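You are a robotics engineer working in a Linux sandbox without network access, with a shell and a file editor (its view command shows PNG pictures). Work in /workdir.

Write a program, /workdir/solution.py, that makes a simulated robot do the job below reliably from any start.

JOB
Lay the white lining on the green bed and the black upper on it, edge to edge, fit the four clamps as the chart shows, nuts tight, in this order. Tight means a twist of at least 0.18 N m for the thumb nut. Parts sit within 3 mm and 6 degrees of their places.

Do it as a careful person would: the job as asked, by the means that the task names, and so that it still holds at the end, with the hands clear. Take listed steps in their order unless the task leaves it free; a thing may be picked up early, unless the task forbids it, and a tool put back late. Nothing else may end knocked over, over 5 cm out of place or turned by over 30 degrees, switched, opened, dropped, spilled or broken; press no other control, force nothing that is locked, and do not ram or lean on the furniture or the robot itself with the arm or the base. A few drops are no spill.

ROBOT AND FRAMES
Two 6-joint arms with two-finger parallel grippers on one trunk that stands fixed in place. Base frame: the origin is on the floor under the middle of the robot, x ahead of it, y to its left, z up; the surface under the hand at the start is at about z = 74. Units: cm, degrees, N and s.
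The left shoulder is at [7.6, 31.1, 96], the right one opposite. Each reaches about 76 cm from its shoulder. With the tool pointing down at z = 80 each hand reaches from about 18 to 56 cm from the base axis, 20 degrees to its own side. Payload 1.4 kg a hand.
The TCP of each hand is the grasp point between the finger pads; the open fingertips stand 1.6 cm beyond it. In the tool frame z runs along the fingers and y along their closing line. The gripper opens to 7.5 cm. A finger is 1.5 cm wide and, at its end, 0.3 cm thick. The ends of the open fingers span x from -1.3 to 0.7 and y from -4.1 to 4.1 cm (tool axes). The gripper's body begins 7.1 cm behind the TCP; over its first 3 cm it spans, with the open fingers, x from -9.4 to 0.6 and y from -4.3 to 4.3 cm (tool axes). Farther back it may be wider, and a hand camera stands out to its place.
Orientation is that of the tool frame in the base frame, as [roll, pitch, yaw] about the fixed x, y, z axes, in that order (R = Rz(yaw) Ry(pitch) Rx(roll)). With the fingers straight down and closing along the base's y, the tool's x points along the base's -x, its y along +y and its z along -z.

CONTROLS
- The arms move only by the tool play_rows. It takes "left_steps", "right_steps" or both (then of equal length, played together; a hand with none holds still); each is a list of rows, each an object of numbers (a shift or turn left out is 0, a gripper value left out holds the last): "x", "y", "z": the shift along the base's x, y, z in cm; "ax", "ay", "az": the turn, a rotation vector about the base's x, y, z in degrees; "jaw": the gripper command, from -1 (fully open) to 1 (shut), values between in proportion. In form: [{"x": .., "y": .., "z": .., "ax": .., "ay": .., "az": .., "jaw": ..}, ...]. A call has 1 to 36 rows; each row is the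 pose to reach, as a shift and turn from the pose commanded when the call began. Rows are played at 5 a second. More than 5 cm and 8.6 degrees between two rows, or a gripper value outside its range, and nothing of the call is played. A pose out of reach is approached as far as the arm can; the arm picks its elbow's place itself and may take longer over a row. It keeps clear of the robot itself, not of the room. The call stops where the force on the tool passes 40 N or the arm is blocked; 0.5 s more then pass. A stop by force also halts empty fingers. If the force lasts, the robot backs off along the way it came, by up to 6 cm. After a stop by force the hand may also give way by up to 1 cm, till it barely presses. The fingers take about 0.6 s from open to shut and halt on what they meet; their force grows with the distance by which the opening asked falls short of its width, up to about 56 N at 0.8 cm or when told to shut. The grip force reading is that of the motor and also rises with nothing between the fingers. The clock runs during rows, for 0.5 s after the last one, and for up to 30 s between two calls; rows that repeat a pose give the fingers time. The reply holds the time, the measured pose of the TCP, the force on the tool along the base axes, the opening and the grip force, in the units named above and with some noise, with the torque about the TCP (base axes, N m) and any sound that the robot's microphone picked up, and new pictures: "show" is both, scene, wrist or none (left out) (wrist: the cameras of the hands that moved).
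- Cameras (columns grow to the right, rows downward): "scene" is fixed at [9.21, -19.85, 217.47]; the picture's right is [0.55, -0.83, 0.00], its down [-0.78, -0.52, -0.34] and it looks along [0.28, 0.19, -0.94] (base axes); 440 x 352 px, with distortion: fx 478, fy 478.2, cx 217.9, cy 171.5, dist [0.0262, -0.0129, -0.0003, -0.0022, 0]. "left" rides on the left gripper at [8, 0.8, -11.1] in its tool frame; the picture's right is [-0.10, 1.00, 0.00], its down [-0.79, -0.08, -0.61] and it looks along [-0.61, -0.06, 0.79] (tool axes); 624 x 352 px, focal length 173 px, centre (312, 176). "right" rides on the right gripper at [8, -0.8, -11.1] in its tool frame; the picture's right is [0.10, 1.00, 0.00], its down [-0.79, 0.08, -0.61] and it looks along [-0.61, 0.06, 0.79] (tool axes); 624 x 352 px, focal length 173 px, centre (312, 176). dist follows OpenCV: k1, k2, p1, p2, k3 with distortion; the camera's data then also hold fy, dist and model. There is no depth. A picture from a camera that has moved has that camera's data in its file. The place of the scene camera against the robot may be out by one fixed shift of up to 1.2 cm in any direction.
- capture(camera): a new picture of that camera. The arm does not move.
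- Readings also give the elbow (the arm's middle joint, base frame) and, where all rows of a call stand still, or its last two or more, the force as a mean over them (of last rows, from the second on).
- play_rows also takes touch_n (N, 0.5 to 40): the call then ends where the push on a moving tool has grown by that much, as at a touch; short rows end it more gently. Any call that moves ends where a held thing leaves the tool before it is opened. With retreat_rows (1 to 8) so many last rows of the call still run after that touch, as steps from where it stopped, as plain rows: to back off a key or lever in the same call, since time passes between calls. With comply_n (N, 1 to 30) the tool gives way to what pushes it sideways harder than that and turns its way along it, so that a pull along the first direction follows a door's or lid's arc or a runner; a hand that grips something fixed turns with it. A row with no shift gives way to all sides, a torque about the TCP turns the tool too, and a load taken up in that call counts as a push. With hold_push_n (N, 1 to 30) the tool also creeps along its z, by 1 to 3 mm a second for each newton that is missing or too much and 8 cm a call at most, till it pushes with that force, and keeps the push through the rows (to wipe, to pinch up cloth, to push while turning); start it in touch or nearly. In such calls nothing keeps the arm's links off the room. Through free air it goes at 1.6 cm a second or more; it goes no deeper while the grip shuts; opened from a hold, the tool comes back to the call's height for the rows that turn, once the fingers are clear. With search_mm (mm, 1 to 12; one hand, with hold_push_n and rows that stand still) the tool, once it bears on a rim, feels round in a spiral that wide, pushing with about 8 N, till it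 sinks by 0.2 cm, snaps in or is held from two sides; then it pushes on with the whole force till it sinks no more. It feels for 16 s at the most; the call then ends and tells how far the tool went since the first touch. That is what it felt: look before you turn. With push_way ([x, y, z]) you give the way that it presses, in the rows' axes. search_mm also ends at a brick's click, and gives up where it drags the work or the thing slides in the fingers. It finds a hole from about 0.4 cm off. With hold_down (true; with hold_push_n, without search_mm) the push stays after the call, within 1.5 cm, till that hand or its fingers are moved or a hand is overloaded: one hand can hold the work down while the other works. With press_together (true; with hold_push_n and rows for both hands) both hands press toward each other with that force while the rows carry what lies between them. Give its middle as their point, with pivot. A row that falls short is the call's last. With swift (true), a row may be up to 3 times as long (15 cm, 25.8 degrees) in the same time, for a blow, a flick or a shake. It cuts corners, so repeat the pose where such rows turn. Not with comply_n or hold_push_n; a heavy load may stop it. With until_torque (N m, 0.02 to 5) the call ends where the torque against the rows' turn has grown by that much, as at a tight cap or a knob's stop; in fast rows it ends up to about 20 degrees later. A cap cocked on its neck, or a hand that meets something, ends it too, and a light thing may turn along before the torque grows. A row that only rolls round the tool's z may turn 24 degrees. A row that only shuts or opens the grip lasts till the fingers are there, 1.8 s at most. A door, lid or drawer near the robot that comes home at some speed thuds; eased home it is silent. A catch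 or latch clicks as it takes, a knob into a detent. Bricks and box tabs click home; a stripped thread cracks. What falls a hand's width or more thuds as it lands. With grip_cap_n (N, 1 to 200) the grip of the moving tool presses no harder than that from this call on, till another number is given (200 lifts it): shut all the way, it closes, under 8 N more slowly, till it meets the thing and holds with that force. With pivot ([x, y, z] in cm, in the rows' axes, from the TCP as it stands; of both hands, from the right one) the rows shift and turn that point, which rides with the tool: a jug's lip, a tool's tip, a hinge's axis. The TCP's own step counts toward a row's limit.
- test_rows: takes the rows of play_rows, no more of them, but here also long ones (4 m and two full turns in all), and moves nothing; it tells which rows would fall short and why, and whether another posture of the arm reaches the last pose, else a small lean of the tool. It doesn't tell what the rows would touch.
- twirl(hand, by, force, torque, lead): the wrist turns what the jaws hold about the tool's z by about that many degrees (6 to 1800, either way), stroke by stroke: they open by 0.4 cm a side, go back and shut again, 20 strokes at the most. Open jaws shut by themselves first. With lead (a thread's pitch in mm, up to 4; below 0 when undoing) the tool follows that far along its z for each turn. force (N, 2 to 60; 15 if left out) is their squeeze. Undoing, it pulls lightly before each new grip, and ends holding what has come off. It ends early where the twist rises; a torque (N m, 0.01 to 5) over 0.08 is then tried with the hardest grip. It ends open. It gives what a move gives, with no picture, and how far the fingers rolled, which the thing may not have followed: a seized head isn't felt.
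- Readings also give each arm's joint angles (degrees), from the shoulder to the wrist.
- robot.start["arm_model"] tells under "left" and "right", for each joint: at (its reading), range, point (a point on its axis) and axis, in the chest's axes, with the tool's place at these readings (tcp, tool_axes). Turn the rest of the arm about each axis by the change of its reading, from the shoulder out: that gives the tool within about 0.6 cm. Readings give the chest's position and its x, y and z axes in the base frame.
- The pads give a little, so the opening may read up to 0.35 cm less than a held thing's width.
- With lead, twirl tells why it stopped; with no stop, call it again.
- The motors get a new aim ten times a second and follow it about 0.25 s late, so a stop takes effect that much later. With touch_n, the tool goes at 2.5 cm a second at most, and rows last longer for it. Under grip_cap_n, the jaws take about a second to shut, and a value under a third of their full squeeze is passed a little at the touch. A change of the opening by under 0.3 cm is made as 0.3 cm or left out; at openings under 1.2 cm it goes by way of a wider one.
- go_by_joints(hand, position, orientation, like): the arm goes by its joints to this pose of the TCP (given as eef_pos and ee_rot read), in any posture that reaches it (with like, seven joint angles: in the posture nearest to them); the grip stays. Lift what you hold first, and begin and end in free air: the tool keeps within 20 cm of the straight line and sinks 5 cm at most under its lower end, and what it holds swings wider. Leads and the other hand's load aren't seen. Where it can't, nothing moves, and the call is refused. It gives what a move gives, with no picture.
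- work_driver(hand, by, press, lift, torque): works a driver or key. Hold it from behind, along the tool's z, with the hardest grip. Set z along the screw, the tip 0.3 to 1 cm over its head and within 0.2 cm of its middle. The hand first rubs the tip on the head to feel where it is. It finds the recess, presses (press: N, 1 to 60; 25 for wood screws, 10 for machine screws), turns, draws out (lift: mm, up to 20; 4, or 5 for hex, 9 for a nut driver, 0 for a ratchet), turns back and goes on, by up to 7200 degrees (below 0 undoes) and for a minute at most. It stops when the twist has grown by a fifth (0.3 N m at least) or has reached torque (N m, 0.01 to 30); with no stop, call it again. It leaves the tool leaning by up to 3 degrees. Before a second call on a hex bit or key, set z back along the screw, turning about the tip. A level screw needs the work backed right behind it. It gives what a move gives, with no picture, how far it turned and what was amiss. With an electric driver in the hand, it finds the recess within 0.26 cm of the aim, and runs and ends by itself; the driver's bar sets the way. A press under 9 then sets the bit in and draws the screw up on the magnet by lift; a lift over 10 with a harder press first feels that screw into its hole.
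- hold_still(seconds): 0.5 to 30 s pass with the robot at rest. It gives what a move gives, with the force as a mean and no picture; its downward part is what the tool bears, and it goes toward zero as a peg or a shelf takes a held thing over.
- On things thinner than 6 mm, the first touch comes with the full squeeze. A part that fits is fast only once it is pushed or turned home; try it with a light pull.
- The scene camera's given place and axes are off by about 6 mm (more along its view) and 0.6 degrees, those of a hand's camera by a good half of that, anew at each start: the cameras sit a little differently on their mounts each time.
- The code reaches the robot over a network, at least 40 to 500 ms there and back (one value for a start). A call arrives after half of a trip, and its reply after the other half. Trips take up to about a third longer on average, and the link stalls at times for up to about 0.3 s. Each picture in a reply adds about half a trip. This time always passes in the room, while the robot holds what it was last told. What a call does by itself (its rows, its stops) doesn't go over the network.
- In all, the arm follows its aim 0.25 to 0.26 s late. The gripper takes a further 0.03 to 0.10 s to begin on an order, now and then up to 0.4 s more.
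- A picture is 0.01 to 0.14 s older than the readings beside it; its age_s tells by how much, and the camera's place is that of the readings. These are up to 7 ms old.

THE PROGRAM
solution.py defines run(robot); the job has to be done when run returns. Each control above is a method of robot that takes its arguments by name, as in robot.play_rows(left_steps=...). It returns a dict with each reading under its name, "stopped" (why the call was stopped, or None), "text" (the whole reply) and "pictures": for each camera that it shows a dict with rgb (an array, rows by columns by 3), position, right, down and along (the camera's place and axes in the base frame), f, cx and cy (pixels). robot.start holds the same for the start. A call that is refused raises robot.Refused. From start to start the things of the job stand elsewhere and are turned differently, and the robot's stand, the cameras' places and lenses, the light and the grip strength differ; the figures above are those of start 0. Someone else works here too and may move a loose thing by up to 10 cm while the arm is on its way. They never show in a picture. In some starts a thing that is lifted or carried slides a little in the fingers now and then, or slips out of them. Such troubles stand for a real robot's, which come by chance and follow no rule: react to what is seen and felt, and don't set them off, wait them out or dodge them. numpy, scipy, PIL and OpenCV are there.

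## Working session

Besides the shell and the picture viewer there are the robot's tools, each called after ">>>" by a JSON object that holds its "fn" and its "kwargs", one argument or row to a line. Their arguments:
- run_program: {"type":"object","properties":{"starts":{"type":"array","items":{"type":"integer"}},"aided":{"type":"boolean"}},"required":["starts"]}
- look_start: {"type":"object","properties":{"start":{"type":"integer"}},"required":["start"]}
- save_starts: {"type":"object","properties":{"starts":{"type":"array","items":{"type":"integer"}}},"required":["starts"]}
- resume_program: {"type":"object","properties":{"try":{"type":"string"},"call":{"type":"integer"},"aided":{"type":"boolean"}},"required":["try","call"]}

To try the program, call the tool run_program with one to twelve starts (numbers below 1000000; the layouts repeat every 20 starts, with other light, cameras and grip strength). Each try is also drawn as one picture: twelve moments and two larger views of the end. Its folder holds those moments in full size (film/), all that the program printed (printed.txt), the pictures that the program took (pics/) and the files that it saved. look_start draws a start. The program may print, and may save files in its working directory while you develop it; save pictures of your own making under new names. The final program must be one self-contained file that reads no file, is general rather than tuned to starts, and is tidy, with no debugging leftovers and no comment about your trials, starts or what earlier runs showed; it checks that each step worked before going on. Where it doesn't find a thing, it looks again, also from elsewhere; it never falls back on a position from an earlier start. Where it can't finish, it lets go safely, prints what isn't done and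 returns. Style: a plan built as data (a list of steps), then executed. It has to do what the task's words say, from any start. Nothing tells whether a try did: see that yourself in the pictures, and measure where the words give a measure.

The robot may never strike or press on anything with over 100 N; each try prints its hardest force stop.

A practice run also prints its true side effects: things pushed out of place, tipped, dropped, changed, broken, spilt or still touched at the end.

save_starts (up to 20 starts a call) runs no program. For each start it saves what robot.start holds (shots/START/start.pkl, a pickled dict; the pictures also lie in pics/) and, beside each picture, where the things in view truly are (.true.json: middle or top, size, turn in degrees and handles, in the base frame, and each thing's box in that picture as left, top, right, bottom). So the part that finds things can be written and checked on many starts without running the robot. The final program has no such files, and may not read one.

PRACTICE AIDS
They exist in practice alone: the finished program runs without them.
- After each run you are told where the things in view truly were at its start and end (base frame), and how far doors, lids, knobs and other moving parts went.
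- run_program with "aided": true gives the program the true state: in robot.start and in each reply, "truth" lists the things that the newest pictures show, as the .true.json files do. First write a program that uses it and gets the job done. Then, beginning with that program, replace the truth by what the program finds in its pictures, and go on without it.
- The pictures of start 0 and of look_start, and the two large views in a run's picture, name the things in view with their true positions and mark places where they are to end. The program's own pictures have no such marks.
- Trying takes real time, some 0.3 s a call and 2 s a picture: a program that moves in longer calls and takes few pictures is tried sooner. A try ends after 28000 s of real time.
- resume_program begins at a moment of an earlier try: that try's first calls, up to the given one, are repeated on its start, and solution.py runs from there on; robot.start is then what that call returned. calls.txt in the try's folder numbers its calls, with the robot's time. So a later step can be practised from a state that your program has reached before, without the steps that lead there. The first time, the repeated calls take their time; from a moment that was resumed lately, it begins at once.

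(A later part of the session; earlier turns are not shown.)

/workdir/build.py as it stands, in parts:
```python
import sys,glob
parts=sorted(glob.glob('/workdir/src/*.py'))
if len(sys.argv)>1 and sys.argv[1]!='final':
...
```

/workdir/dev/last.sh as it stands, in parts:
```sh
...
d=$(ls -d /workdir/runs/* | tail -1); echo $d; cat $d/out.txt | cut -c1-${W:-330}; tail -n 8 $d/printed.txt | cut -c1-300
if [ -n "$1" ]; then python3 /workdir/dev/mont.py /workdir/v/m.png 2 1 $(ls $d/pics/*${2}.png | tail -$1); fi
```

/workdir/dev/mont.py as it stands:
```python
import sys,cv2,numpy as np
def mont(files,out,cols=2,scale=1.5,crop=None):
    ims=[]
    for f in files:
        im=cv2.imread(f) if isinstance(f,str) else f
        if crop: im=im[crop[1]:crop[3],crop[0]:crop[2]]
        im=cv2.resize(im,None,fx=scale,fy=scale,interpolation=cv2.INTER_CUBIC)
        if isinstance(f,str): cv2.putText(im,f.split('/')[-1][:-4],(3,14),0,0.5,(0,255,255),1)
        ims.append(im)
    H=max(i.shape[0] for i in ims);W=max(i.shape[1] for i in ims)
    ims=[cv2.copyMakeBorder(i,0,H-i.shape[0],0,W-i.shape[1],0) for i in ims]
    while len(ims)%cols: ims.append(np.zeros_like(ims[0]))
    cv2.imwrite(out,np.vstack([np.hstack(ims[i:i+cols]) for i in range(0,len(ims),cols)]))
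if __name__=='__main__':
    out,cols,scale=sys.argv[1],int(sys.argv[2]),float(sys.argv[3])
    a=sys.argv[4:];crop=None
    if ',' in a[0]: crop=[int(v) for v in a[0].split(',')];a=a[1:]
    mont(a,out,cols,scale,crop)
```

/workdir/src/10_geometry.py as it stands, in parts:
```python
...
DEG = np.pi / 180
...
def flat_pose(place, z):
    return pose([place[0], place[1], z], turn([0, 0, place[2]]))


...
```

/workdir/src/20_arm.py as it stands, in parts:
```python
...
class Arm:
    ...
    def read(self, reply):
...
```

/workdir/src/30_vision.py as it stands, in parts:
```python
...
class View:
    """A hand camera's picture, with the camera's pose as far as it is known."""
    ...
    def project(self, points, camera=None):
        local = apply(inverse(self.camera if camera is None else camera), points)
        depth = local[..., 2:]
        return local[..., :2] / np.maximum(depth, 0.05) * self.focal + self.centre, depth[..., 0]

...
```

>>> {"fn": "run_program", "kwargs": {
  "starts": [2,9,13,24,30,31,27,34],
  "aided": true
}}

```text
start 2: the program ran to its end; ended at 44 s after 19 calls; force stops 0; side effects: none; picture: runs/028_start2/film.png
truly, at the start (base frame, cm): junior lining middle [40.2, 21.0, 74.1], its own corners [[48.5, 10.1, 74.1], [48.5, 31.9, 74.1], [30.4, 25.8, 74.1], [30.4, 16.2, 74.1]], 100% lying open; junior upper middle [40.2, -42.0, 74.2], its own corners [[48.5, -52.9, 74.2], [48.5, -31.1, 74.2], [30.4, -37.2, 74.2], [30.4, -46.8, 74.2]], 100% lying open; finger clamp middle [59.7, -0.6, 74.8], turned -104.0 degrees; finger clamp middle [53.9, 18.8, 74.8], turned 162.0 degrees; finger clamp middle [74.8, 23.6, 74.8], turned 68.0 degrees; finger clamp middle [58.4, 11.9, 74.8], turned 11.0 degrees; thumb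 nut middle [69.1, -46.5, 74.7], turned 69.0 degrees; thumb nut middle [55.6, -29.5, 74.7], turned -82.0 degrees; thumb nut middle [54.4, -52.5, 74.7], turned 59.0 degrees; thumb nut middle [59.7, -22.3, 74.7], turned -123.0 degrees
truly, at the end (base frame, cm): junior lining middle [40.2, 21.0, 74.1], its own corners [[48.5, 10.1, 74.1], [48.5, 31.9, 74.1], [30.4, 25.8, 74.1], [30.4, 16.2, 74.1]], 100% lying open; junior upper middle [40.2, -42.0, 74.2], its own corners [[48.5, -52.9, 74.2], [48.5, -31.1, 74.2], [30.4, -37.2, 74.2], [30.4, -46.8, 74.2]], 100% lying open; finger clamp middle [59.7, -0.6, 74.8], turned -104.0 degrees; finger clamp middle [53.9, 18.8, 74.8], turned 162.0 degrees; finger clamp middle [74.8, 23.6, 74.8], turned 68.0 degrees; finger clamp middle [58.4, 11.9, 74.8], turned 11.0 degrees; thumb nut middle [69.1, -46.5, 74.7], turned 69.0 degrees; thumb nut middle [55.6, -29.5, 74.7], turned -82.0 degrees; thumb nut middle [54.4, -52.5, 74.7], turned 59.0 degrees; thumb nut middle [59.7, -22.3, 74.7], turned -123.0 degrees; left insole middle [39.3, -63.7, 75.2], turned -90.0 degrees; insole rest middle [39.3, -63.7, 74.5], turned -90.0 degrees; side pad middle [54.5, -63.5, 74.4], turned -90.0 degrees; ball pad middle [54.5, -69.0, 74.4], turned -90.0 degrees; left midsole middle [39.3, -73.5, 74.7], turned -90.0 degrees; shank middle [60.7, -69.0, 75.2], turned 0.0 degrees
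truly, parts that move: light switch rocker turns from -7 (shut) to 7 (open) degrees: 7 at the start, 7 to 7 on the way, 7 at the end

start 9: the program ran to its end; ended at 47 s after 19 calls; force stops 0; side effects: none; picture: runs/028_start9/film.png
truly, at the start (base frame, cm): junior lining middle [35.2, 31.0, 74.1], its own corners [[43.5, 20.1, 74.1], [43.5, 41.9, 74.1], [25.4, 35.8, 74.1], [25.4, 26.2, 74.1]], 100% lying open; junior upper middle [35.2, -32.0, 74.2], its own corners [[43.5, -42.9, 74.2], [43.5, -21.1, 74.2], [25.4, -27.2, 74.2], [25.4, -36.8, 74.2]], 100% lying open; finger clamp middle [73.6, 35.1, 74.8], turned -17.0 degrees; finger clamp middle [52.3, 24.3, 74.8], turned 68.0 degrees; finger clamp middle [62.3, 30.8, 74.8], turned -13.0 degrees; finger clamp middle [55.2, -0.3, 74.8], turned 108.0 degrees; thumb nut middle [46.5, -19.7, 74.7], turned -112.0 degrees; thumb nut middle [54.7, -12.5, 74.7], turned -142.0 degrees; thumb nut middle [63.7, -32.8, 74.7], turned 15.0 degrees; thumb nut middle [55.8, -18.6, 74.7], turned 140.0 degrees; left insole middle [34.4, -53.6, 75.2], turned -90.0 degrees; left midsole middle [34.4, -63.4, 74.7], turned -90.0 degrees; side pad middle [49.5, -53.5, 74.4], turned -90.0 degrees; ball pad middle [49.5, -59.0, 74.4], turned -90.0 degrees; left outsole middle [34.4, -73.9, 74.5], turned -90.0 degrees; heel cushion middle [49.5, -65.0, 74.4], turned -90.0 degrees
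truly, at the end (base frame, cm): junior lining middle [35.2, 31.0, 74.1], its own corners [[43.5, 20.1, 74.1], [43.5, 41.9, 74.1], [25.4, 35.8, 74.1], [25.4, 26.2, 74.1]], 100% lying open; junior upper middle [35.2, -32.0, 74.2], its own corners [[43.5, -42.9, 74.2], [43.5, -21.1, 74.2], [25.4, -27.2, 74.2], [25.4, -36.8, 74.2]], 100% lying open; finger clamp middle [73.6, 35.1, 74.8], turned -17.0 degrees; finger clamp middle [52.3, 24.3, 74.8], turned 68.0 degrees; finger clamp middle [62.3, 30.8, 74.8], turned -13.0 degrees; finger clamp middle [55.2, -0.3, 74.8], turned 108.0 degrees; thumb nut middle [46.5, -19.7, 74.7], turned -112.0 degrees; thumb nut middle [54.7, -12.5, 74.7], turned -142.0 degrees; thumb nut middle [63.7, -32.8, 74.7], turned 15.0 degrees; thumb nut middle [55.8, -18.6, 74.7], turned 140.0 degrees; chart middle [72.9, -4.5, 87.3], turned -90.0 degrees; side pad middle [49.5, -53.5, 74.4], turned -90.0 degrees; left insole middle [34.4, -53.6, 75.2], turned -90.0 degrees; ball pad middle [49.5, -59.0, 74.4], turned -90.0 degrees; shank middle [55.7, -59.0, 75.2], turned 0.0 degrees; shank rest middle [55.7, -59.0, 74.5], turned -90.0 degrees

start 13: the program ran to its end; ended at 43 s after 19 calls; force stops 0; side effects: none; picture: runs/028_start13/film.png
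truly, at the start (base frame, cm): junior lining middle [35.2, 31.0, 74.1], its own corners [[43.5, 20.1, 74.1], [43.5, 41.9, 74.1], [25.4, 35.8, 74.1], [25.4, 26.2, 74.1]], 100% lying open; junior upper middle [35.2, -32.0, 74.2], its own corners [[43.5, -42.9, 74.2], [43.5, -21.1, 74.2], [25.4, -27.2, 74.2], [25.4, -36.8, 74.2]], 100% lying open; finger clamp middle [61.6, 16.7, 74.8], turned -113.0 degrees; finger clamp middle [51.9, 17.1, 74.8], turned -1.0 degrees; finger clamp middle [49.8, 39.9, 74.8], turned -165.0 degrees; finger clamp middle [68.2, 36.2, 74.8], turned -120.0 degrees; thumb nut middle [54.5, -29.5, 74.7], turned -25.0 degrees; thumb nut middle [54.3, -3.7, 74.7], turned 148.0 degrees; thumb nut middle [55.3, -11.4, 74.7], turned 120.0 degrees; thumb nut middle [45.9, -21.2, 74.7], turned -119.0 degrees; chart middle [71.9, -9.6, 87.3], turned -92.0 degrees
truly, at the end (base frame, cm): junior lining middle [35.2, 31.0, 74.1], its own corners [[43.5, 20.1, 74.1], [43.5, 41.9, 74.1], [25.4, 35.8, 74.1], [25.4, 26.2, 74.1]], 100% lying open; junior upper middle [35.2, -32.0, 74.2], its own corners [[43.5, -42.9, 74.2], [43.5, -21.1, 74.2], [25.4, -27.2, 74.2], [25.4, -36.8, 74.2]], 100% lying open; finger clamp middle [61.6, 16.7, 74.8], turned -113.0 degrees; finger clamp middle [51.9, 17.1, 74.8], turned -1.0 degrees; finger clamp middle [49.8, 39.9, 74.8], turned -165.0 degrees; finger clamp middle [68.2, 36.2, 74.8], turned -120.0 degrees; thumb nut middle [54.5, -29.5, 74.7], turned -25.0 degrees; thumb nut middle [54.3, -3.7, 74.7], turned 148.0 degrees; thumb nut middle [55.3, -11.4, 74.7], turned 120.0 degrees; thumb nut middle [45.9, -21.2, 74.7], turned -119.0 degrees; chart middle [71.9, -9.6, 87.3], turned -92.0 degrees; side pad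 middle [49.5, -53.5, 74.4], turned -90.0 degrees; shank middle [55.7, -59.0, 75.2], turned 0.0 degrees; shank rest middle [55.7, -59.0, 74.5], turned -90.0 degrees

start 24: the program ran to its end; ended at 2 s after 1 calls; force stops 0; side effects: none; picture: runs/028_start24/film.png
truly, at the start (base frame, cm): junior lining middle [30.2, 21.0, 74.1], its own corners [[38.5, 10.1, 74.1], [38.5, 31.9, 74.1], [20.4, 25.8, 74.1], [20.4, 16.2, 74.1]], 100% lying open; junior upper middle [30.2, -42.0, 74.2], its own corners [[38.5, -52.9, 74.2], [38.5, -31.1, 74.2], [20.4, -37.2, 74.2], [20.4, -46.8, 74.2]], 100% lying open; finger clamp middle [50.9, 13.8, 74.8], turned -56.0 degrees; finger clamp middle [46.2, 6.6, 74.8], turned -24.0 degrees; finger clamp middle [49.3, -0.3, 74.8], turned 155.0 degrees; finger clamp middle [52.3, 25.5, 74.8], turned -8.0 degrees; thumb nut middle [53.3, -43.4, 74.7], turned -58.0 degrees; thumb nut middle [42.9, -50.1, 74.7], turned 81.0 degrees; thumb nut middle [45.1, -32.4, 74.7], turned -63.0 degrees; thumb nut middle [44.7, -44.1, 74.7], turned 134.0 degrees; left insole middle [29.3, -63.7, 75.2], turned -90.0 degrees; left midsole middle [29.3, -73.5, 74.7], turned -90.0 degrees; side pad middle [44.5, -63.5, 74.4], turned -90.0 degrees; ball pad middle [44.5, -69.0, 74.4], turned -90.0 degrees; left outsole middle [29.3, -84.0, 74.5], turned -90.0 degrees; heel cushion middle [44.5, -75.0, 74.4], turned -90.0 degrees
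truly, at the end (base frame, cm): junior lining middle [30.2, 21.0, 74.1], its own corners [[38.5, 10.1, 74.1], [38.5, 31.9, 74.1], [20.4, 25.8, 74.1], [20.4, 16.2, 74.1]], 100% lying open; junior upper middle [30.2, -42.0, 74.2], its own corners [[38.5, -52.9, 74.2], [38.5, -31.1, 74.2], [20.4, -37.2, 74.2], [20.4, -46.8, 74.2]], 100% lying open; finger clamp middle [50.9, 13.8, 74.8], turned -56.0 degrees; finger clamp middle [46.2, 6.6, 74.8], turned -24.0 degrees; finger clamp middle [49.3, -0.3, 74.8], turned 155.0 degrees; finger clamp middle [52.3, 25.5, 74.8], turned -8.0 degrees; thumb nut middle [53.3, -43.4, 74.7], turned -58.0 degrees; thumb nut middle [42.9, -50.1, 74.7], turned 81.0 degrees; thumb nut middle [45.1, -32.4, 74.7], turned -63.0 degrees; thumb nut middle [44.7, -44.1, 74.7], turned 134.0 degrees; chart middle [65.0, -13.7, 87.3], turned -91.0 degrees; left insole middle [29.3, -63.7, 75.2], turned -90.0 degrees; insole rest middle [29.3, -63.7, 74.5], turned -90.0 degrees; side pad middle [44.5, -63.5, 74.4], turned -90.0 degrees

start 30: the program ran to its end; ended at 46 s after 19 calls; force stops 0; side effects: none; picture: runs/028_start30/film.png
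truly, at the start (base frame, cm): junior lining middle [30.2, 36.0, 74.1], its own corners [[38.5, 25.1, 74.1], [38.5, 46.9, 74.1], [20.4, 40.8, 74.1], [20.4, 31.2, 74.1]], 100% lying open; junior upper middle [30.2, -27.0, 74.2], its own corners [[38.5, -37.9, 74.2], [38.5, -16.1, 74.2], [20.4, -22.2, 74.2], [20.4, -31.8, 74.2]], 100% lying open; finger clamp middle [46.5, 26.7, 74.8], turned -66.0 degrees; finger clamp middle [43.1, 36.8, 74.8], turned 57.0 degrees; finger clamp middle [49.2, 15.7, 74.8], turned -101.0 degrees; finger clamp middle [52.1, 42.2, 74.8], turned -160.0 degrees; thumb nut middle [49.4, 1.6, 74.7], turned 31.0 degrees; thumb nut middle [52.0, -27.0, 74.7], turned -54.0 degrees; thumb nut middle [57.1, -22.0, 74.7], turned -66.0 degrees; thumb nut middle [48.9, -45.3, 74.7], turned 131.0 degrees; left insole middle [29.3, -48.7, 75.2], turned -90.0 degrees; left midsole middle [29.3, -58.5, 74.7], turned -90.0 degrees; side pad middle [44.5, -48.5, 74.4], turned -90.0 degrees; ball pad middle [44.5, -54.0, 74.4], turned -90.0 degrees; heel cushion middle [44.5, -60.0, 74.4], turned -90.0 degrees; chart middle [63.6, 4.6, 87.3], turned -93.0 degrees
truly, at the end (base frame, cm): junior lining middle [30.2, 36.0, 74.1], its own corners [[38.5, 25.1, 74.1], [38.5, 46.9, 74.1], [20.4, 40.8, 74.1], [20.4, 31.2, 74.1]], 100% lying open; junior upper middle [30.2, -27.0, 74.2], its own corners [[38.5, -37.9, 74.2], [38.5, -16.1, 74.2], [20.4, -22.2, 74.2], [20.4, -31.8, 74.2]], 100% lying open; finger clamp middle [46.5, 26.7, 74.8], turned -66.0 degrees; finger clamp middle [43.1, 36.8, 74.8], turned 57.0 degrees; finger clamp middle [49.2, 15.7, 74.8], turned -101.0 degrees; finger clamp middle [52.1, 42.2, 74.8], turned -160.0 degrees; thumb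 nut middle [49.4, 1.6, 74.7], turned 31.0 degrees; thumb nut middle [52.0, -27.0, 74.7], turned -54.0 degrees; thumb nut middle [57.1, -22.0, 74.7], turned -66.0 degrees; thumb nut middle [48.9, -45.3, 74.7], turned 131.0 degrees; side pad middle [44.5, -48.5, 74.4], turned -90.0 degrees; left insole middle [29.3, -48.7, 75.2], turned -90.0 degrees; ball pad middle [44.5, -54.0, 74.4], turned -90.0 degrees; shank middle [50.7, -54.0, 75.2], turned 0.0 degrees; shank rest middle [50.7, -54.0, 74.5], turned -90.0 degrees; heel cushion middle [44.5, -60.0, 74.4], turned -90.0 degrees

start 31: the program ran to its end; ended at 41 s after 19 calls; force stops 0; side effects: none; picture: runs/028_start31/film.png
truly, at the start (base frame, cm): junior lining middle [30.2, 21.0, 74.1], its own corners [[38.5, 10.1, 74.1], [38.5, 31.9, 74.1], [20.4, 25.8, 74.1], [20.4, 16.2, 74.1]], 100% lying open; junior upper middle [30.2, -42.0, 74.2], its own corners [[38.5, -52.9, 74.2], [38.5, -31.1, 74.2], [20.4, -37.2, 74.2], [20.4, -46.8, 74.2]], 100% lying open; finger clamp middle [46.5, 25.4, 74.8], turned -145.0 degrees; finger clamp middle [42.3, 17.3, 74.8], turned -80.0 degrees; finger clamp middle [49.7, -3.5, 74.8], turned -23.0 degrees; finger clamp middle [49.2, -24.7, 74.8], turned 28.0 degrees; thumb nut middle [48.4, -44.4, 74.7], turned -97.0 degrees; thumb nut middle [51.9, -12.2, 74.7], turned -108.0 degrees; thumb nut middle [48.7, -49.4, 74.7], turned -66.0 degrees; thumb nut middle [46.9, -36.8, 74.7], turned 70.0 degrees; left insole middle [29.3, -63.7, 75.2], turned -90.0 degrees; left midsole middle [29.3, -73.5, 74.7], turned -90.0 degrees; side pad middle [44.5, -63.5, 74.4], turned -90.0 degrees; ball pad middle [44.5, -69.0, 74.4], turned -90.0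 degrees; left outsole middle [29.3, -84.0, 74.5], turned -90.0 degrees; heel cushion middle [44.5, -75.0, 74.4], turned -90.0 degrees
truly, at the end (base frame, cm): junior lining middle [30.2, 21.0, 74.1], its own corners [[38.5, 10.1, 74.1], [38.5, 31.9, 74.1], [20.4, 25.8, 74.1], [20.4, 16.2, 74.1]], 100% lying open; junior upper middle [30.2, -42.0, 74.2], its own corners [[38.5, -52.9, 74.2], [38.5, -31.1, 74.2], [20.4, -37.2, 74.2], [20.4, -46.8, 74.2]], 100% lying open; finger clamp middle [48.8, 17.2, 74.8], turned -161.0 degrees; finger clamp middle [42.3, 17.3, 74.8], turned -80.0 degrees; finger clamp middle [49.7, -3.5, 74.8], turned -23.0 degrees; finger clamp middle [49.2, -24.7, 74.8], turned 28.0 degrees; thumb nut middle [48.4, -44.4, 74.7], turned -97.0 degrees; thumb nut middle [51.9, -12.2, 74.7], turned -108.0 degrees; thumb nut middle [48.7, -49.4, 74.7], turned -66.0 degrees; thumb nut middle [46.9, -36.8, 74.7], turned 70.0 degrees; side pad middle [44.5, -63.5, 74.4], turned -90.0 degrees; left insole middle [29.3, -63.7, 75.2], turned -90.0 degrees; ball pad middle [44.5, -69.0, 74.4], turned -90.0 degrees; shank middle [50.7, -69.0, 75.2], turned 0.0 degrees; shank rest middle [50.7, -69.0, 74.5], turned -90.0 degrees; heel cushion middle [44.5, -75.0, 74.4], turned -90.0 degrees

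start 27: the program ran to its end; ended at 45 s after 19 calls; force stops 0; side effects: none; picture: runs/028_start27/film.png
truly, at the start (base frame, cm): junior lining middle [35.2, 26.0, 74.1], its own corners [[43.5, 15.1, 74.1], [43.5, 36.9, 74.1], [25.4, 30.8, 74.1], [25.4, 21.2, 74.1]], 100% lying open; junior upper middle [35.2, -37.0, 74.2], its own corners [[43.5, -47.9, 74.2], [43.5, -26.1, 74.2], [25.4, -32.2, 74.2], [25.4, -41.8, 74.2]], 100% lying open; finger clamp middle [49.7, 18.2, 74.8], turned -6.0 degrees; finger clamp middle [55.3, 12.1, 74.8], turned 151.0 degrees; finger clamp middle [53.4, 28.5, 74.8], turned 158.0 degrees; finger clamp middle [55.9, -10.1, 74.8], turned -102.0 degrees; thumb nut middle [70.9, -33.2, 74.7], turned -28.0 degrees; thumb nut middle [55.9, -37.7, 74.7], turned -115.0 degrees; thumb nut middle [47.5, -46.4, 74.7], turned 154.0 degrees; thumb nut middle [56.7, -20.7, 74.7], turned 149.0 degrees; left insole middle [34.4, -58.6, 75.2], turned -90.0 degrees; left midsole middle [34.4, -68.4, 74.7], turned -90.0 degrees; ball pad middle [49.5, -64.0, 74.4], turned -90.0 degrees; left outsole middle [34.4, -78.9, 74.5], turned -90.0 degrees; heel cushion middle [49.5, -70.0, 74.4], turned -90.0 degrees; shank middle [55.7, -64.0, 75.2], turned 0.0 degrees
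truly, at the end (base frame, cm): junior lining middle [35.2, 26.0, 74.1], its own corners [[43.5, 15.1, 74.1], [43.5, 36.9, 74.1], [25.4, 30.8, 74.1], [25.4, 21.2, 74.1]], 100% lying open; junior upper middle [35.2, -37.0, 74.2], its own corners [[43.5, -47.9, 74.2], [43.5, -26.1, 74.2], [25.4, -32.2, 74.2], [25.4, -41.8, 74.2]], 100% lying open; finger clamp middle [49.7, 18.2, 74.8], turned -6.0 degrees; finger clamp middle [55.3, 12.1, 74.8], turned 151.0 degrees; finger clamp middle [53.4, 28.5, 74.8], turned 158.0 degrees; finger clamp middle [55.9, -10.1, 74.8], turned -102.0 degrees; thumb nut middle [70.9, -33.2, 74.7], turned -28.0 degrees; thumb nut middle [55.9, -37.7, 74.7], turned -115.0 degrees; thumb nut middle [47.5, -46.4, 74.7], turned 154.0 degrees; thumb nut middle [56.7, -20.7, 74.7], turned 149.0 degrees; side pad middle [49.5, -58.5, 74.4], turned -90.0 degrees; left insole middle [34.4, -58.6, 75.2], turned -90.0 degrees; ball pad middle [49.5, -64.0, 74.4], turned -90.0 degrees; shank middle [55.7, -64.0, 75.2], turned 0.0 degrees; shank rest middle [55.7, -64.0, 74.5], turned -90.0 degrees; left midsole middle [34.4, -68.4, 74.7], turned -90.0 degrees

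start 34: the program ran to its end; ended at 48 s after 19 calls; force stops 0; side effects: none; picture: runs/028_start34/film.png
truly, at the start (base frame, cm): junior lining middle [30.2, 31.0, 74.1], its own corners [[38.5, 20.1, 74.1], [38.5, 41.9, 74.1], [20.4, 35.8, 74.1], [20.4, 26.2, 74.1]], 100% lying open; junior upper middle [30.2, -32.0, 74.2], its own corners [[38.5, -42.9, 74.2], [38.5, -21.1, 74.2], [20.4, -27.2, 74.2], [20.4, -36.8, 74.2]], 100% lying open; finger clamp middle [53.9, 24.4, 74.8], turned 5.0 degrees; finger clamp middle [63.4, 24.7, 74.8], turned 124.0 degrees; finger clamp middle [47.5, -5.0, 74.8], turned -3.0 degrees; finger clamp middle [43.9, 25.9, 74.8], turned 118.0 degrees; thumb nut middle [43.0, -45.1, 74.7], turned 62.0 degrees; thumb nut middle [64.4, -31.8, 74.7], turned -97.0 degrees; thumb nut middle [49.1, -33.7, 74.7], turned -24.0 degrees; thumb nut middle [42.2, -22.1, 74.7], turned -128.0 degrees; left insole middle [29.3, -53.7, 75.2], turned -90.0 degrees; insole rest middle [29.3, -53.7, 74.5], turned -90.0 degrees; side pad middle [44.5, -53.5, 74.4], turned -90.0 degrees; chart middle [64.8, -2.9, 87.3], turned -82.0 degrees; ball pad middle [44.5, -59.0, 74.4], turned -90.0 degrees
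truly, at the end (base frame, cm): junior lining middle [30.2, 31.0, 74.1], its own corners [[38.5, 20.1, 74.1], [38.5, 41.9, 74.1], [20.4, 35.8, 74.1], [20.4, 26.2, 74.1]], 100% lying open; junior upper middle [30.2, -32.0, 74.2], its own corners [[38.5, -42.9, 74.2], [38.5, -21.1, 74.2], [20.4, -27.2, 74.2], [20.4, -36.8, 74.2]], 100% lying open; finger clamp middle [53.9, 24.4, 74.8], turned 5.0 degrees; finger clamp middle [63.4, 24.7, 74.8], turned 124.0 degrees; finger clamp middle [47.5, -5.0, 74.8], turned -3.0 degrees; finger clamp middle [43.9, 25.9, 74.8], turned 118.0 degrees; thumb nut middle [43.0, -45.1, 74.7], turned 62.0 degrees; thumb nut middle [64.4, -31.8, 74.7], turned -97.0 degrees; thumb nut middle [49.1, -33.7, 74.7], turned -24.0 degrees; thumb nut middle [42.2, -22.1, 74.7], turned -128.0 degrees; side pad middle [44.5, -53.5, 74.4], turned -90.0 degrees; left insole middle [29.3, -53.7, 75.2], turned -90.0 degrees; insole rest middle [29.3, -53.7, 74.5], turned -90.0 degrees; ball pad middle [44.5, -59.0, 74.4], turned -90.0 degrees; shank middle [50.7, -59.0, 75.2], turned 0.0 degrees; shank rest middle [50.7, -59.0, 74.5], turned -90.0 degrees
```

```bash
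cd /workdir; tail -n 12 runs/028_start24/out.txt; for s in 2 9 13 30 31 27 34; do grep -v '^first \[' runs/028_start$s/out.txt | cut -c1-120 | grep -v "(0, 0), (0, 0)" | tail -n 7; done
```

```text
Traceback (most recent call last):
  File "solution.py", line 838, in run
    for a in(L,R): look(a,'first',True)
                   ~~~~^^^^^^^^^^^^^^^^
  File "solution.py", line 824, in look
    pl=find_flat(v,green_mask(v),BED,BED_Z);out('first',pl-P if pl is not None else None);v.camera=flat_pose(P,0)@inverse(flat_pose(pl,0))@v.camera
                                                                                                                          ~~~~~~~~~^^^^^^
  File "solution.py", line 56, in flat_pose
    return pose([place[0], place[1], z], turn([0, 0, place[2]]))
                 ~~~~~^^^
TypeError: 'NoneType' object is not subscriptable

far left t12 [-0.07  0.03  0.02] [-0.15  0.21  0.02] [(80, 80), (26, 36)]
cal right t13 [ 0.09 -0.2   0.1 ] [-0.42  0.44 -0.13] [(102, 102), (66, 75)]
cal right t17 [-0.16 -0.05  0.  ] [-0.33  0.31  0.01] [(70, 70), (25, 26)]
far right t20 [-0.05  0.04 -0.2 ] [ 0.48  0.2  -0.01] [(82, 82), (27, 38)]
close clamp left t36 [-0.04 -0.19 -0.06] [ 0.07  0.29 -0.03] [(58, 59), (22, 29)]
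[ 0.09  0.38 -0.31 -3.83  1.64 -1.66] [-1.74 -0.26 -0.26] [-0.45 -1.11 -0.35] [-0.05 -0.14 -0.26]
[-0.11  0.52  0.47 -1.03 -2.46  0.08] [-0.05 -0.19 -0.07] [-0.19 -0.94 -0.42] [ 0.41  0.1  -0.47]
far left t13 [-0.04 -0.07  0.02] [-0.28  0.27 -0.3 ] [(63, 63), (31, 31)]
cal right t15 [-0.23 -0.15  0.1 ] [-0.75  0.4   0.25] [(102, 102), (67, 75)]
cal right t19 [-0.01  0.17 -0.01] [-0.22  0.27 -0.07] [(76, 76), (23, 25)]
far right t23 [-0.05 -0.01 -0.01] [0.12 0.14 0.17] [(66, 66), (28, 33)]
close nut right t45 [ 0.03  0.01 -0.01] [-0.16  0.03  0.15] [(74, 76), (19, 33)]
[-0.09  0.7  -0.61 -0.5  -1.98 -0.67] [-0.4   0.3  -0.13] [ 0.33 -0.88  0.35] [-0.31  0.5   0.47]
[-0.11  0.36 -0.29  3.84 -3.66  1.94] [ 1.59 -0.67 -0.52] [-0.58 -0.47 -0.44] [0.09 0.15 0.11]
cal right t15 [ 0.62 -0.47  0.33] [-0.78  0.3   0.33] [(103, 103), (63, 73)]
cal right t18 [-0.05  0.17  0.01] [-0.07  0.1   0.1 ] [(72, 72), (26, 26)]
far right t22 [-0.14  0.07 -0.1 ] [0.07 0.2  0.17] [(66, 66), (33, 33)]
close nut right t31 [0. 0. 0.] [0. 0. 0.] [(10, 10), (10, 10)]
close nut right t42 [ 0.06  0.04 -0.07] [-0.16  0.15 -0.07] [(73, 75), (22, 34)]
[ 0.03  0.57 -0.51 -0.86  1.58  0.29] [-0.61 -0.2  -0.08] [ 0.13 -0.82 -0.12] [-0.15  0.11  0.21]
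[ 0.1  -0.3  -0.26  2.58  0.34 -1.59] [ 1.08  0.2  -0.71] [-0.34 -0.43  0.4 ] [ 0.33 -0.1  -0.5 ]
cal right t16 [ 0.56 -0.31 -0.27] [-0.3   0.2  -0.09] [(102, 102), (65, 70)]
cal right t20 [-0.06  0.06  0.06] [ 0.03  0.03 -0.06] [(69, 69), (23, 24)]
far right t24 [-0.11 -0.04 -0.06] [ 0.18  0.24 -0.17] [(46, 46), (28, 28)]
close clamp left t38 [0. 0. 0.] [0. 0. 0.] [(11, 11), (9, 9)]
close nut right t44 [0. 0. 0.] [0. 0. 0.] [(0, 0), (0, 4)]
[-0.06  0.2  -0.47  2.31 -1.63 -0.22] [ 0.69  0.36 -0.33] [ 0.7  -0.64  0.25] [-0.3  -0.02  0.05]
[ 0.03 -0.08 -0.03 -1.72  0.79 -1.79] [-0.66  0.5  -0.2 ] [-0.43 -0.67  0.13] [ 0.14 -0.22 -0.06]
cal right t16 [-0.09 -0.08  0.09] [-0.17  0.19  0.05] [(103, 103), (62, 74)]
cal right t20 [-0.13  0.08  0.07] [-0.11 -0.01 -0.03] [(66, 66), (22, 24)]
far right t24 [-0.06  0.08 -0.04] [0.3  0.29 0.08] [(50, 50), (30, 30)]
close clamp left t27 [0. 0. 0.] [0. 0. 0.] [(20, 20), (14, 14)]
close clamp left t36 [-0.26 -0.06  0.04] [-0.04  0.22  0.07] [(73, 74), (24, 34)]
[0.05 1.18 0.07 1.26 0.85 0.42] [0.56 0.13 0.13] [ 0.05 -1.3  -0.19] [-0.07 -0.42  0.55]
[ 0.09 -0.09  0.37 -1.88  1.44  1.9 ] [-0.54  0.18  0.01] [-0.05 -0.37  0.38] [ 0.56 -0.14 -0.55]
cal right t16 [ 0.77 -0.59  0.27] [-0.67  0.21  0.27] [(102, 102), (63, 70)]
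cal right t20 [-0.09  0.14  0.08] [-0.43 -0.11  0.07] [(75, 75), (24, 24)]
far right t24 [-0.07  0.04 -0.1 ] [ 0.34  0.27 -0.02] [(62, 62), (32, 32)]
close clamp left t28 [0. 0. 0.] [0. 0. 0.] [(0, 0), (7, 7)]
close clamp left t38 [ 0.08 -0.23 -0.04] [-0.04  0.25  0.03] [(60, 61), (30, 30)]
[ 0.01  0.81 -0.54  0.66  0.55  1.87] [ 0.06  0.03 -0.21] [-0.05 -0.93 -0.03] [-0.17  0.31  0.12]
[ 0.4   0.51  0.1   1.18  3.45 -4.66] [ 0.68  0.22 -0.53] [-0.21 -1.28  1.58] [-0.42  0.26  0.47]
cal right t17 [-0.16 -0.09 -0.22] [-0.32 -0.08  0.01] [(103, 103), (55, 74)]
cal right t21 [-0.09  0.14  0.03] [-0.02  0.16 -0.01] [(72, 72), (15, 25)]
far right t25 [-0.12  0.02 -0.06] [ 0.15  0.29 -0.13] [(49, 49), (27, 29)]
close clamp left t29 [-0.13 -0.13 -0.01] [-0.17  0.21 -0.08] [(48, 49), (22, 25)]
close nut right t46 [0. 0. 0.] [0. 0. 0.] [(0, 0), (4, 4)]
[ 0.19  0.57 -0.03  2.52  2.62 -5.79] [ 1.15 -0.54 -0.16] [-0.15 -0.56 -0.77] [-0.41  0.03 -0.38]
[-0.    0.23 -0.43 -2.8   0.11  1.18] [-1.32  0.04 -0.17] [-0.06 -0.71 -0.  ] [ 0.21 -0.18 -0.19]
```

```bash
cd /workdir && cat > dev/lib.py <<'E'
import pickle,numpy as np,glob,json,sys,time
exec(''.join(open(p).read() for p in sorted(glob.glob('/workdir/src/*.py'))))
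np.set_printoptions(precision=2,suppress=True,linewidth=200)
def surveys():
    for f in sorted(glob.glob('/workdir/runs/02[78]_*/views.pkl')):
        d=pickle.load(open(f,'rb'))
        if len(d['log'])>5: yield f.split('/')[-2],d
def view_of(e,key='cam'): return View(e['pic'],e[key],e['cov'],e['mount'],e['gap'])
def true_frame(t):
    return flat_pose([*t['centre'][:2],t['yaw']*DEG+np.pi],t['centre'][2]-t['size'][2]/2)
def tile(v,c,half=30,K=5,marks=(),label='',gamma=0.8):
    x0,y0=np.round(np.array(c)-half).astype(int)
    im=cv2.warpAffine(v.rgb.astype(np.uint8)[:,:,::-1],np.float32([[K,0,-x0*K+0.],[0,K,-y0*K+0.]]),(int(2*half*K),int(2*half*K)),flags=cv2.INTER_CUBIC)
    im=(255*(im/255.)**gamma).astype(np.uint8)
    for px,col in marks:
        for q in (np.array(px)-[x0,y0])*K: cv2.circle(im,tuple(np.round(np.clip(q,-1e4,1e4)).astype(int)),1,col,-1)
    cv2.putText(im,label,(2,12),0,0.4,(0,255,255),1)
    return im
def sheet(tiles,cols,path='/workdir/v/m.png'):
    tiles=list(tiles)
    while len(tiles)%cols: tiles.append(tiles[0]*0)
    cv2.imwrite(path,np.vstack([np.hstack(tiles[k:k+cols]) for k in range(0,len(tiles),cols)]))
E
python3 - <<'E'
exec(open('/workdir/dev/lib.py').read())
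T=[]
for name,d in surveys():
    for e in d['log']:
        if not e['tag'].startswith('close'): continue
        v=view_of(e)
        ts=[(np.linalg.norm(np.array(t['centre'])-v.camera[:3,3]),t) for t in e['truth'] if e['tag'][6:] in t['name']]
        r,t=min(ts,key=lambda a:a[0]);c=v.project(np.array([t['centre']]))[0][0]
        T.append(tile(v,c,40,3,[([c],(0,255,0))],name[4:]+' %.0f'%r))
sheet(T,8)
E
python3 dev/mont.py v/n.png 2 1 runs/028_start24/pics/001_left.png runs/028_start24/pics/001_right.png
```

```text
(no output)
```

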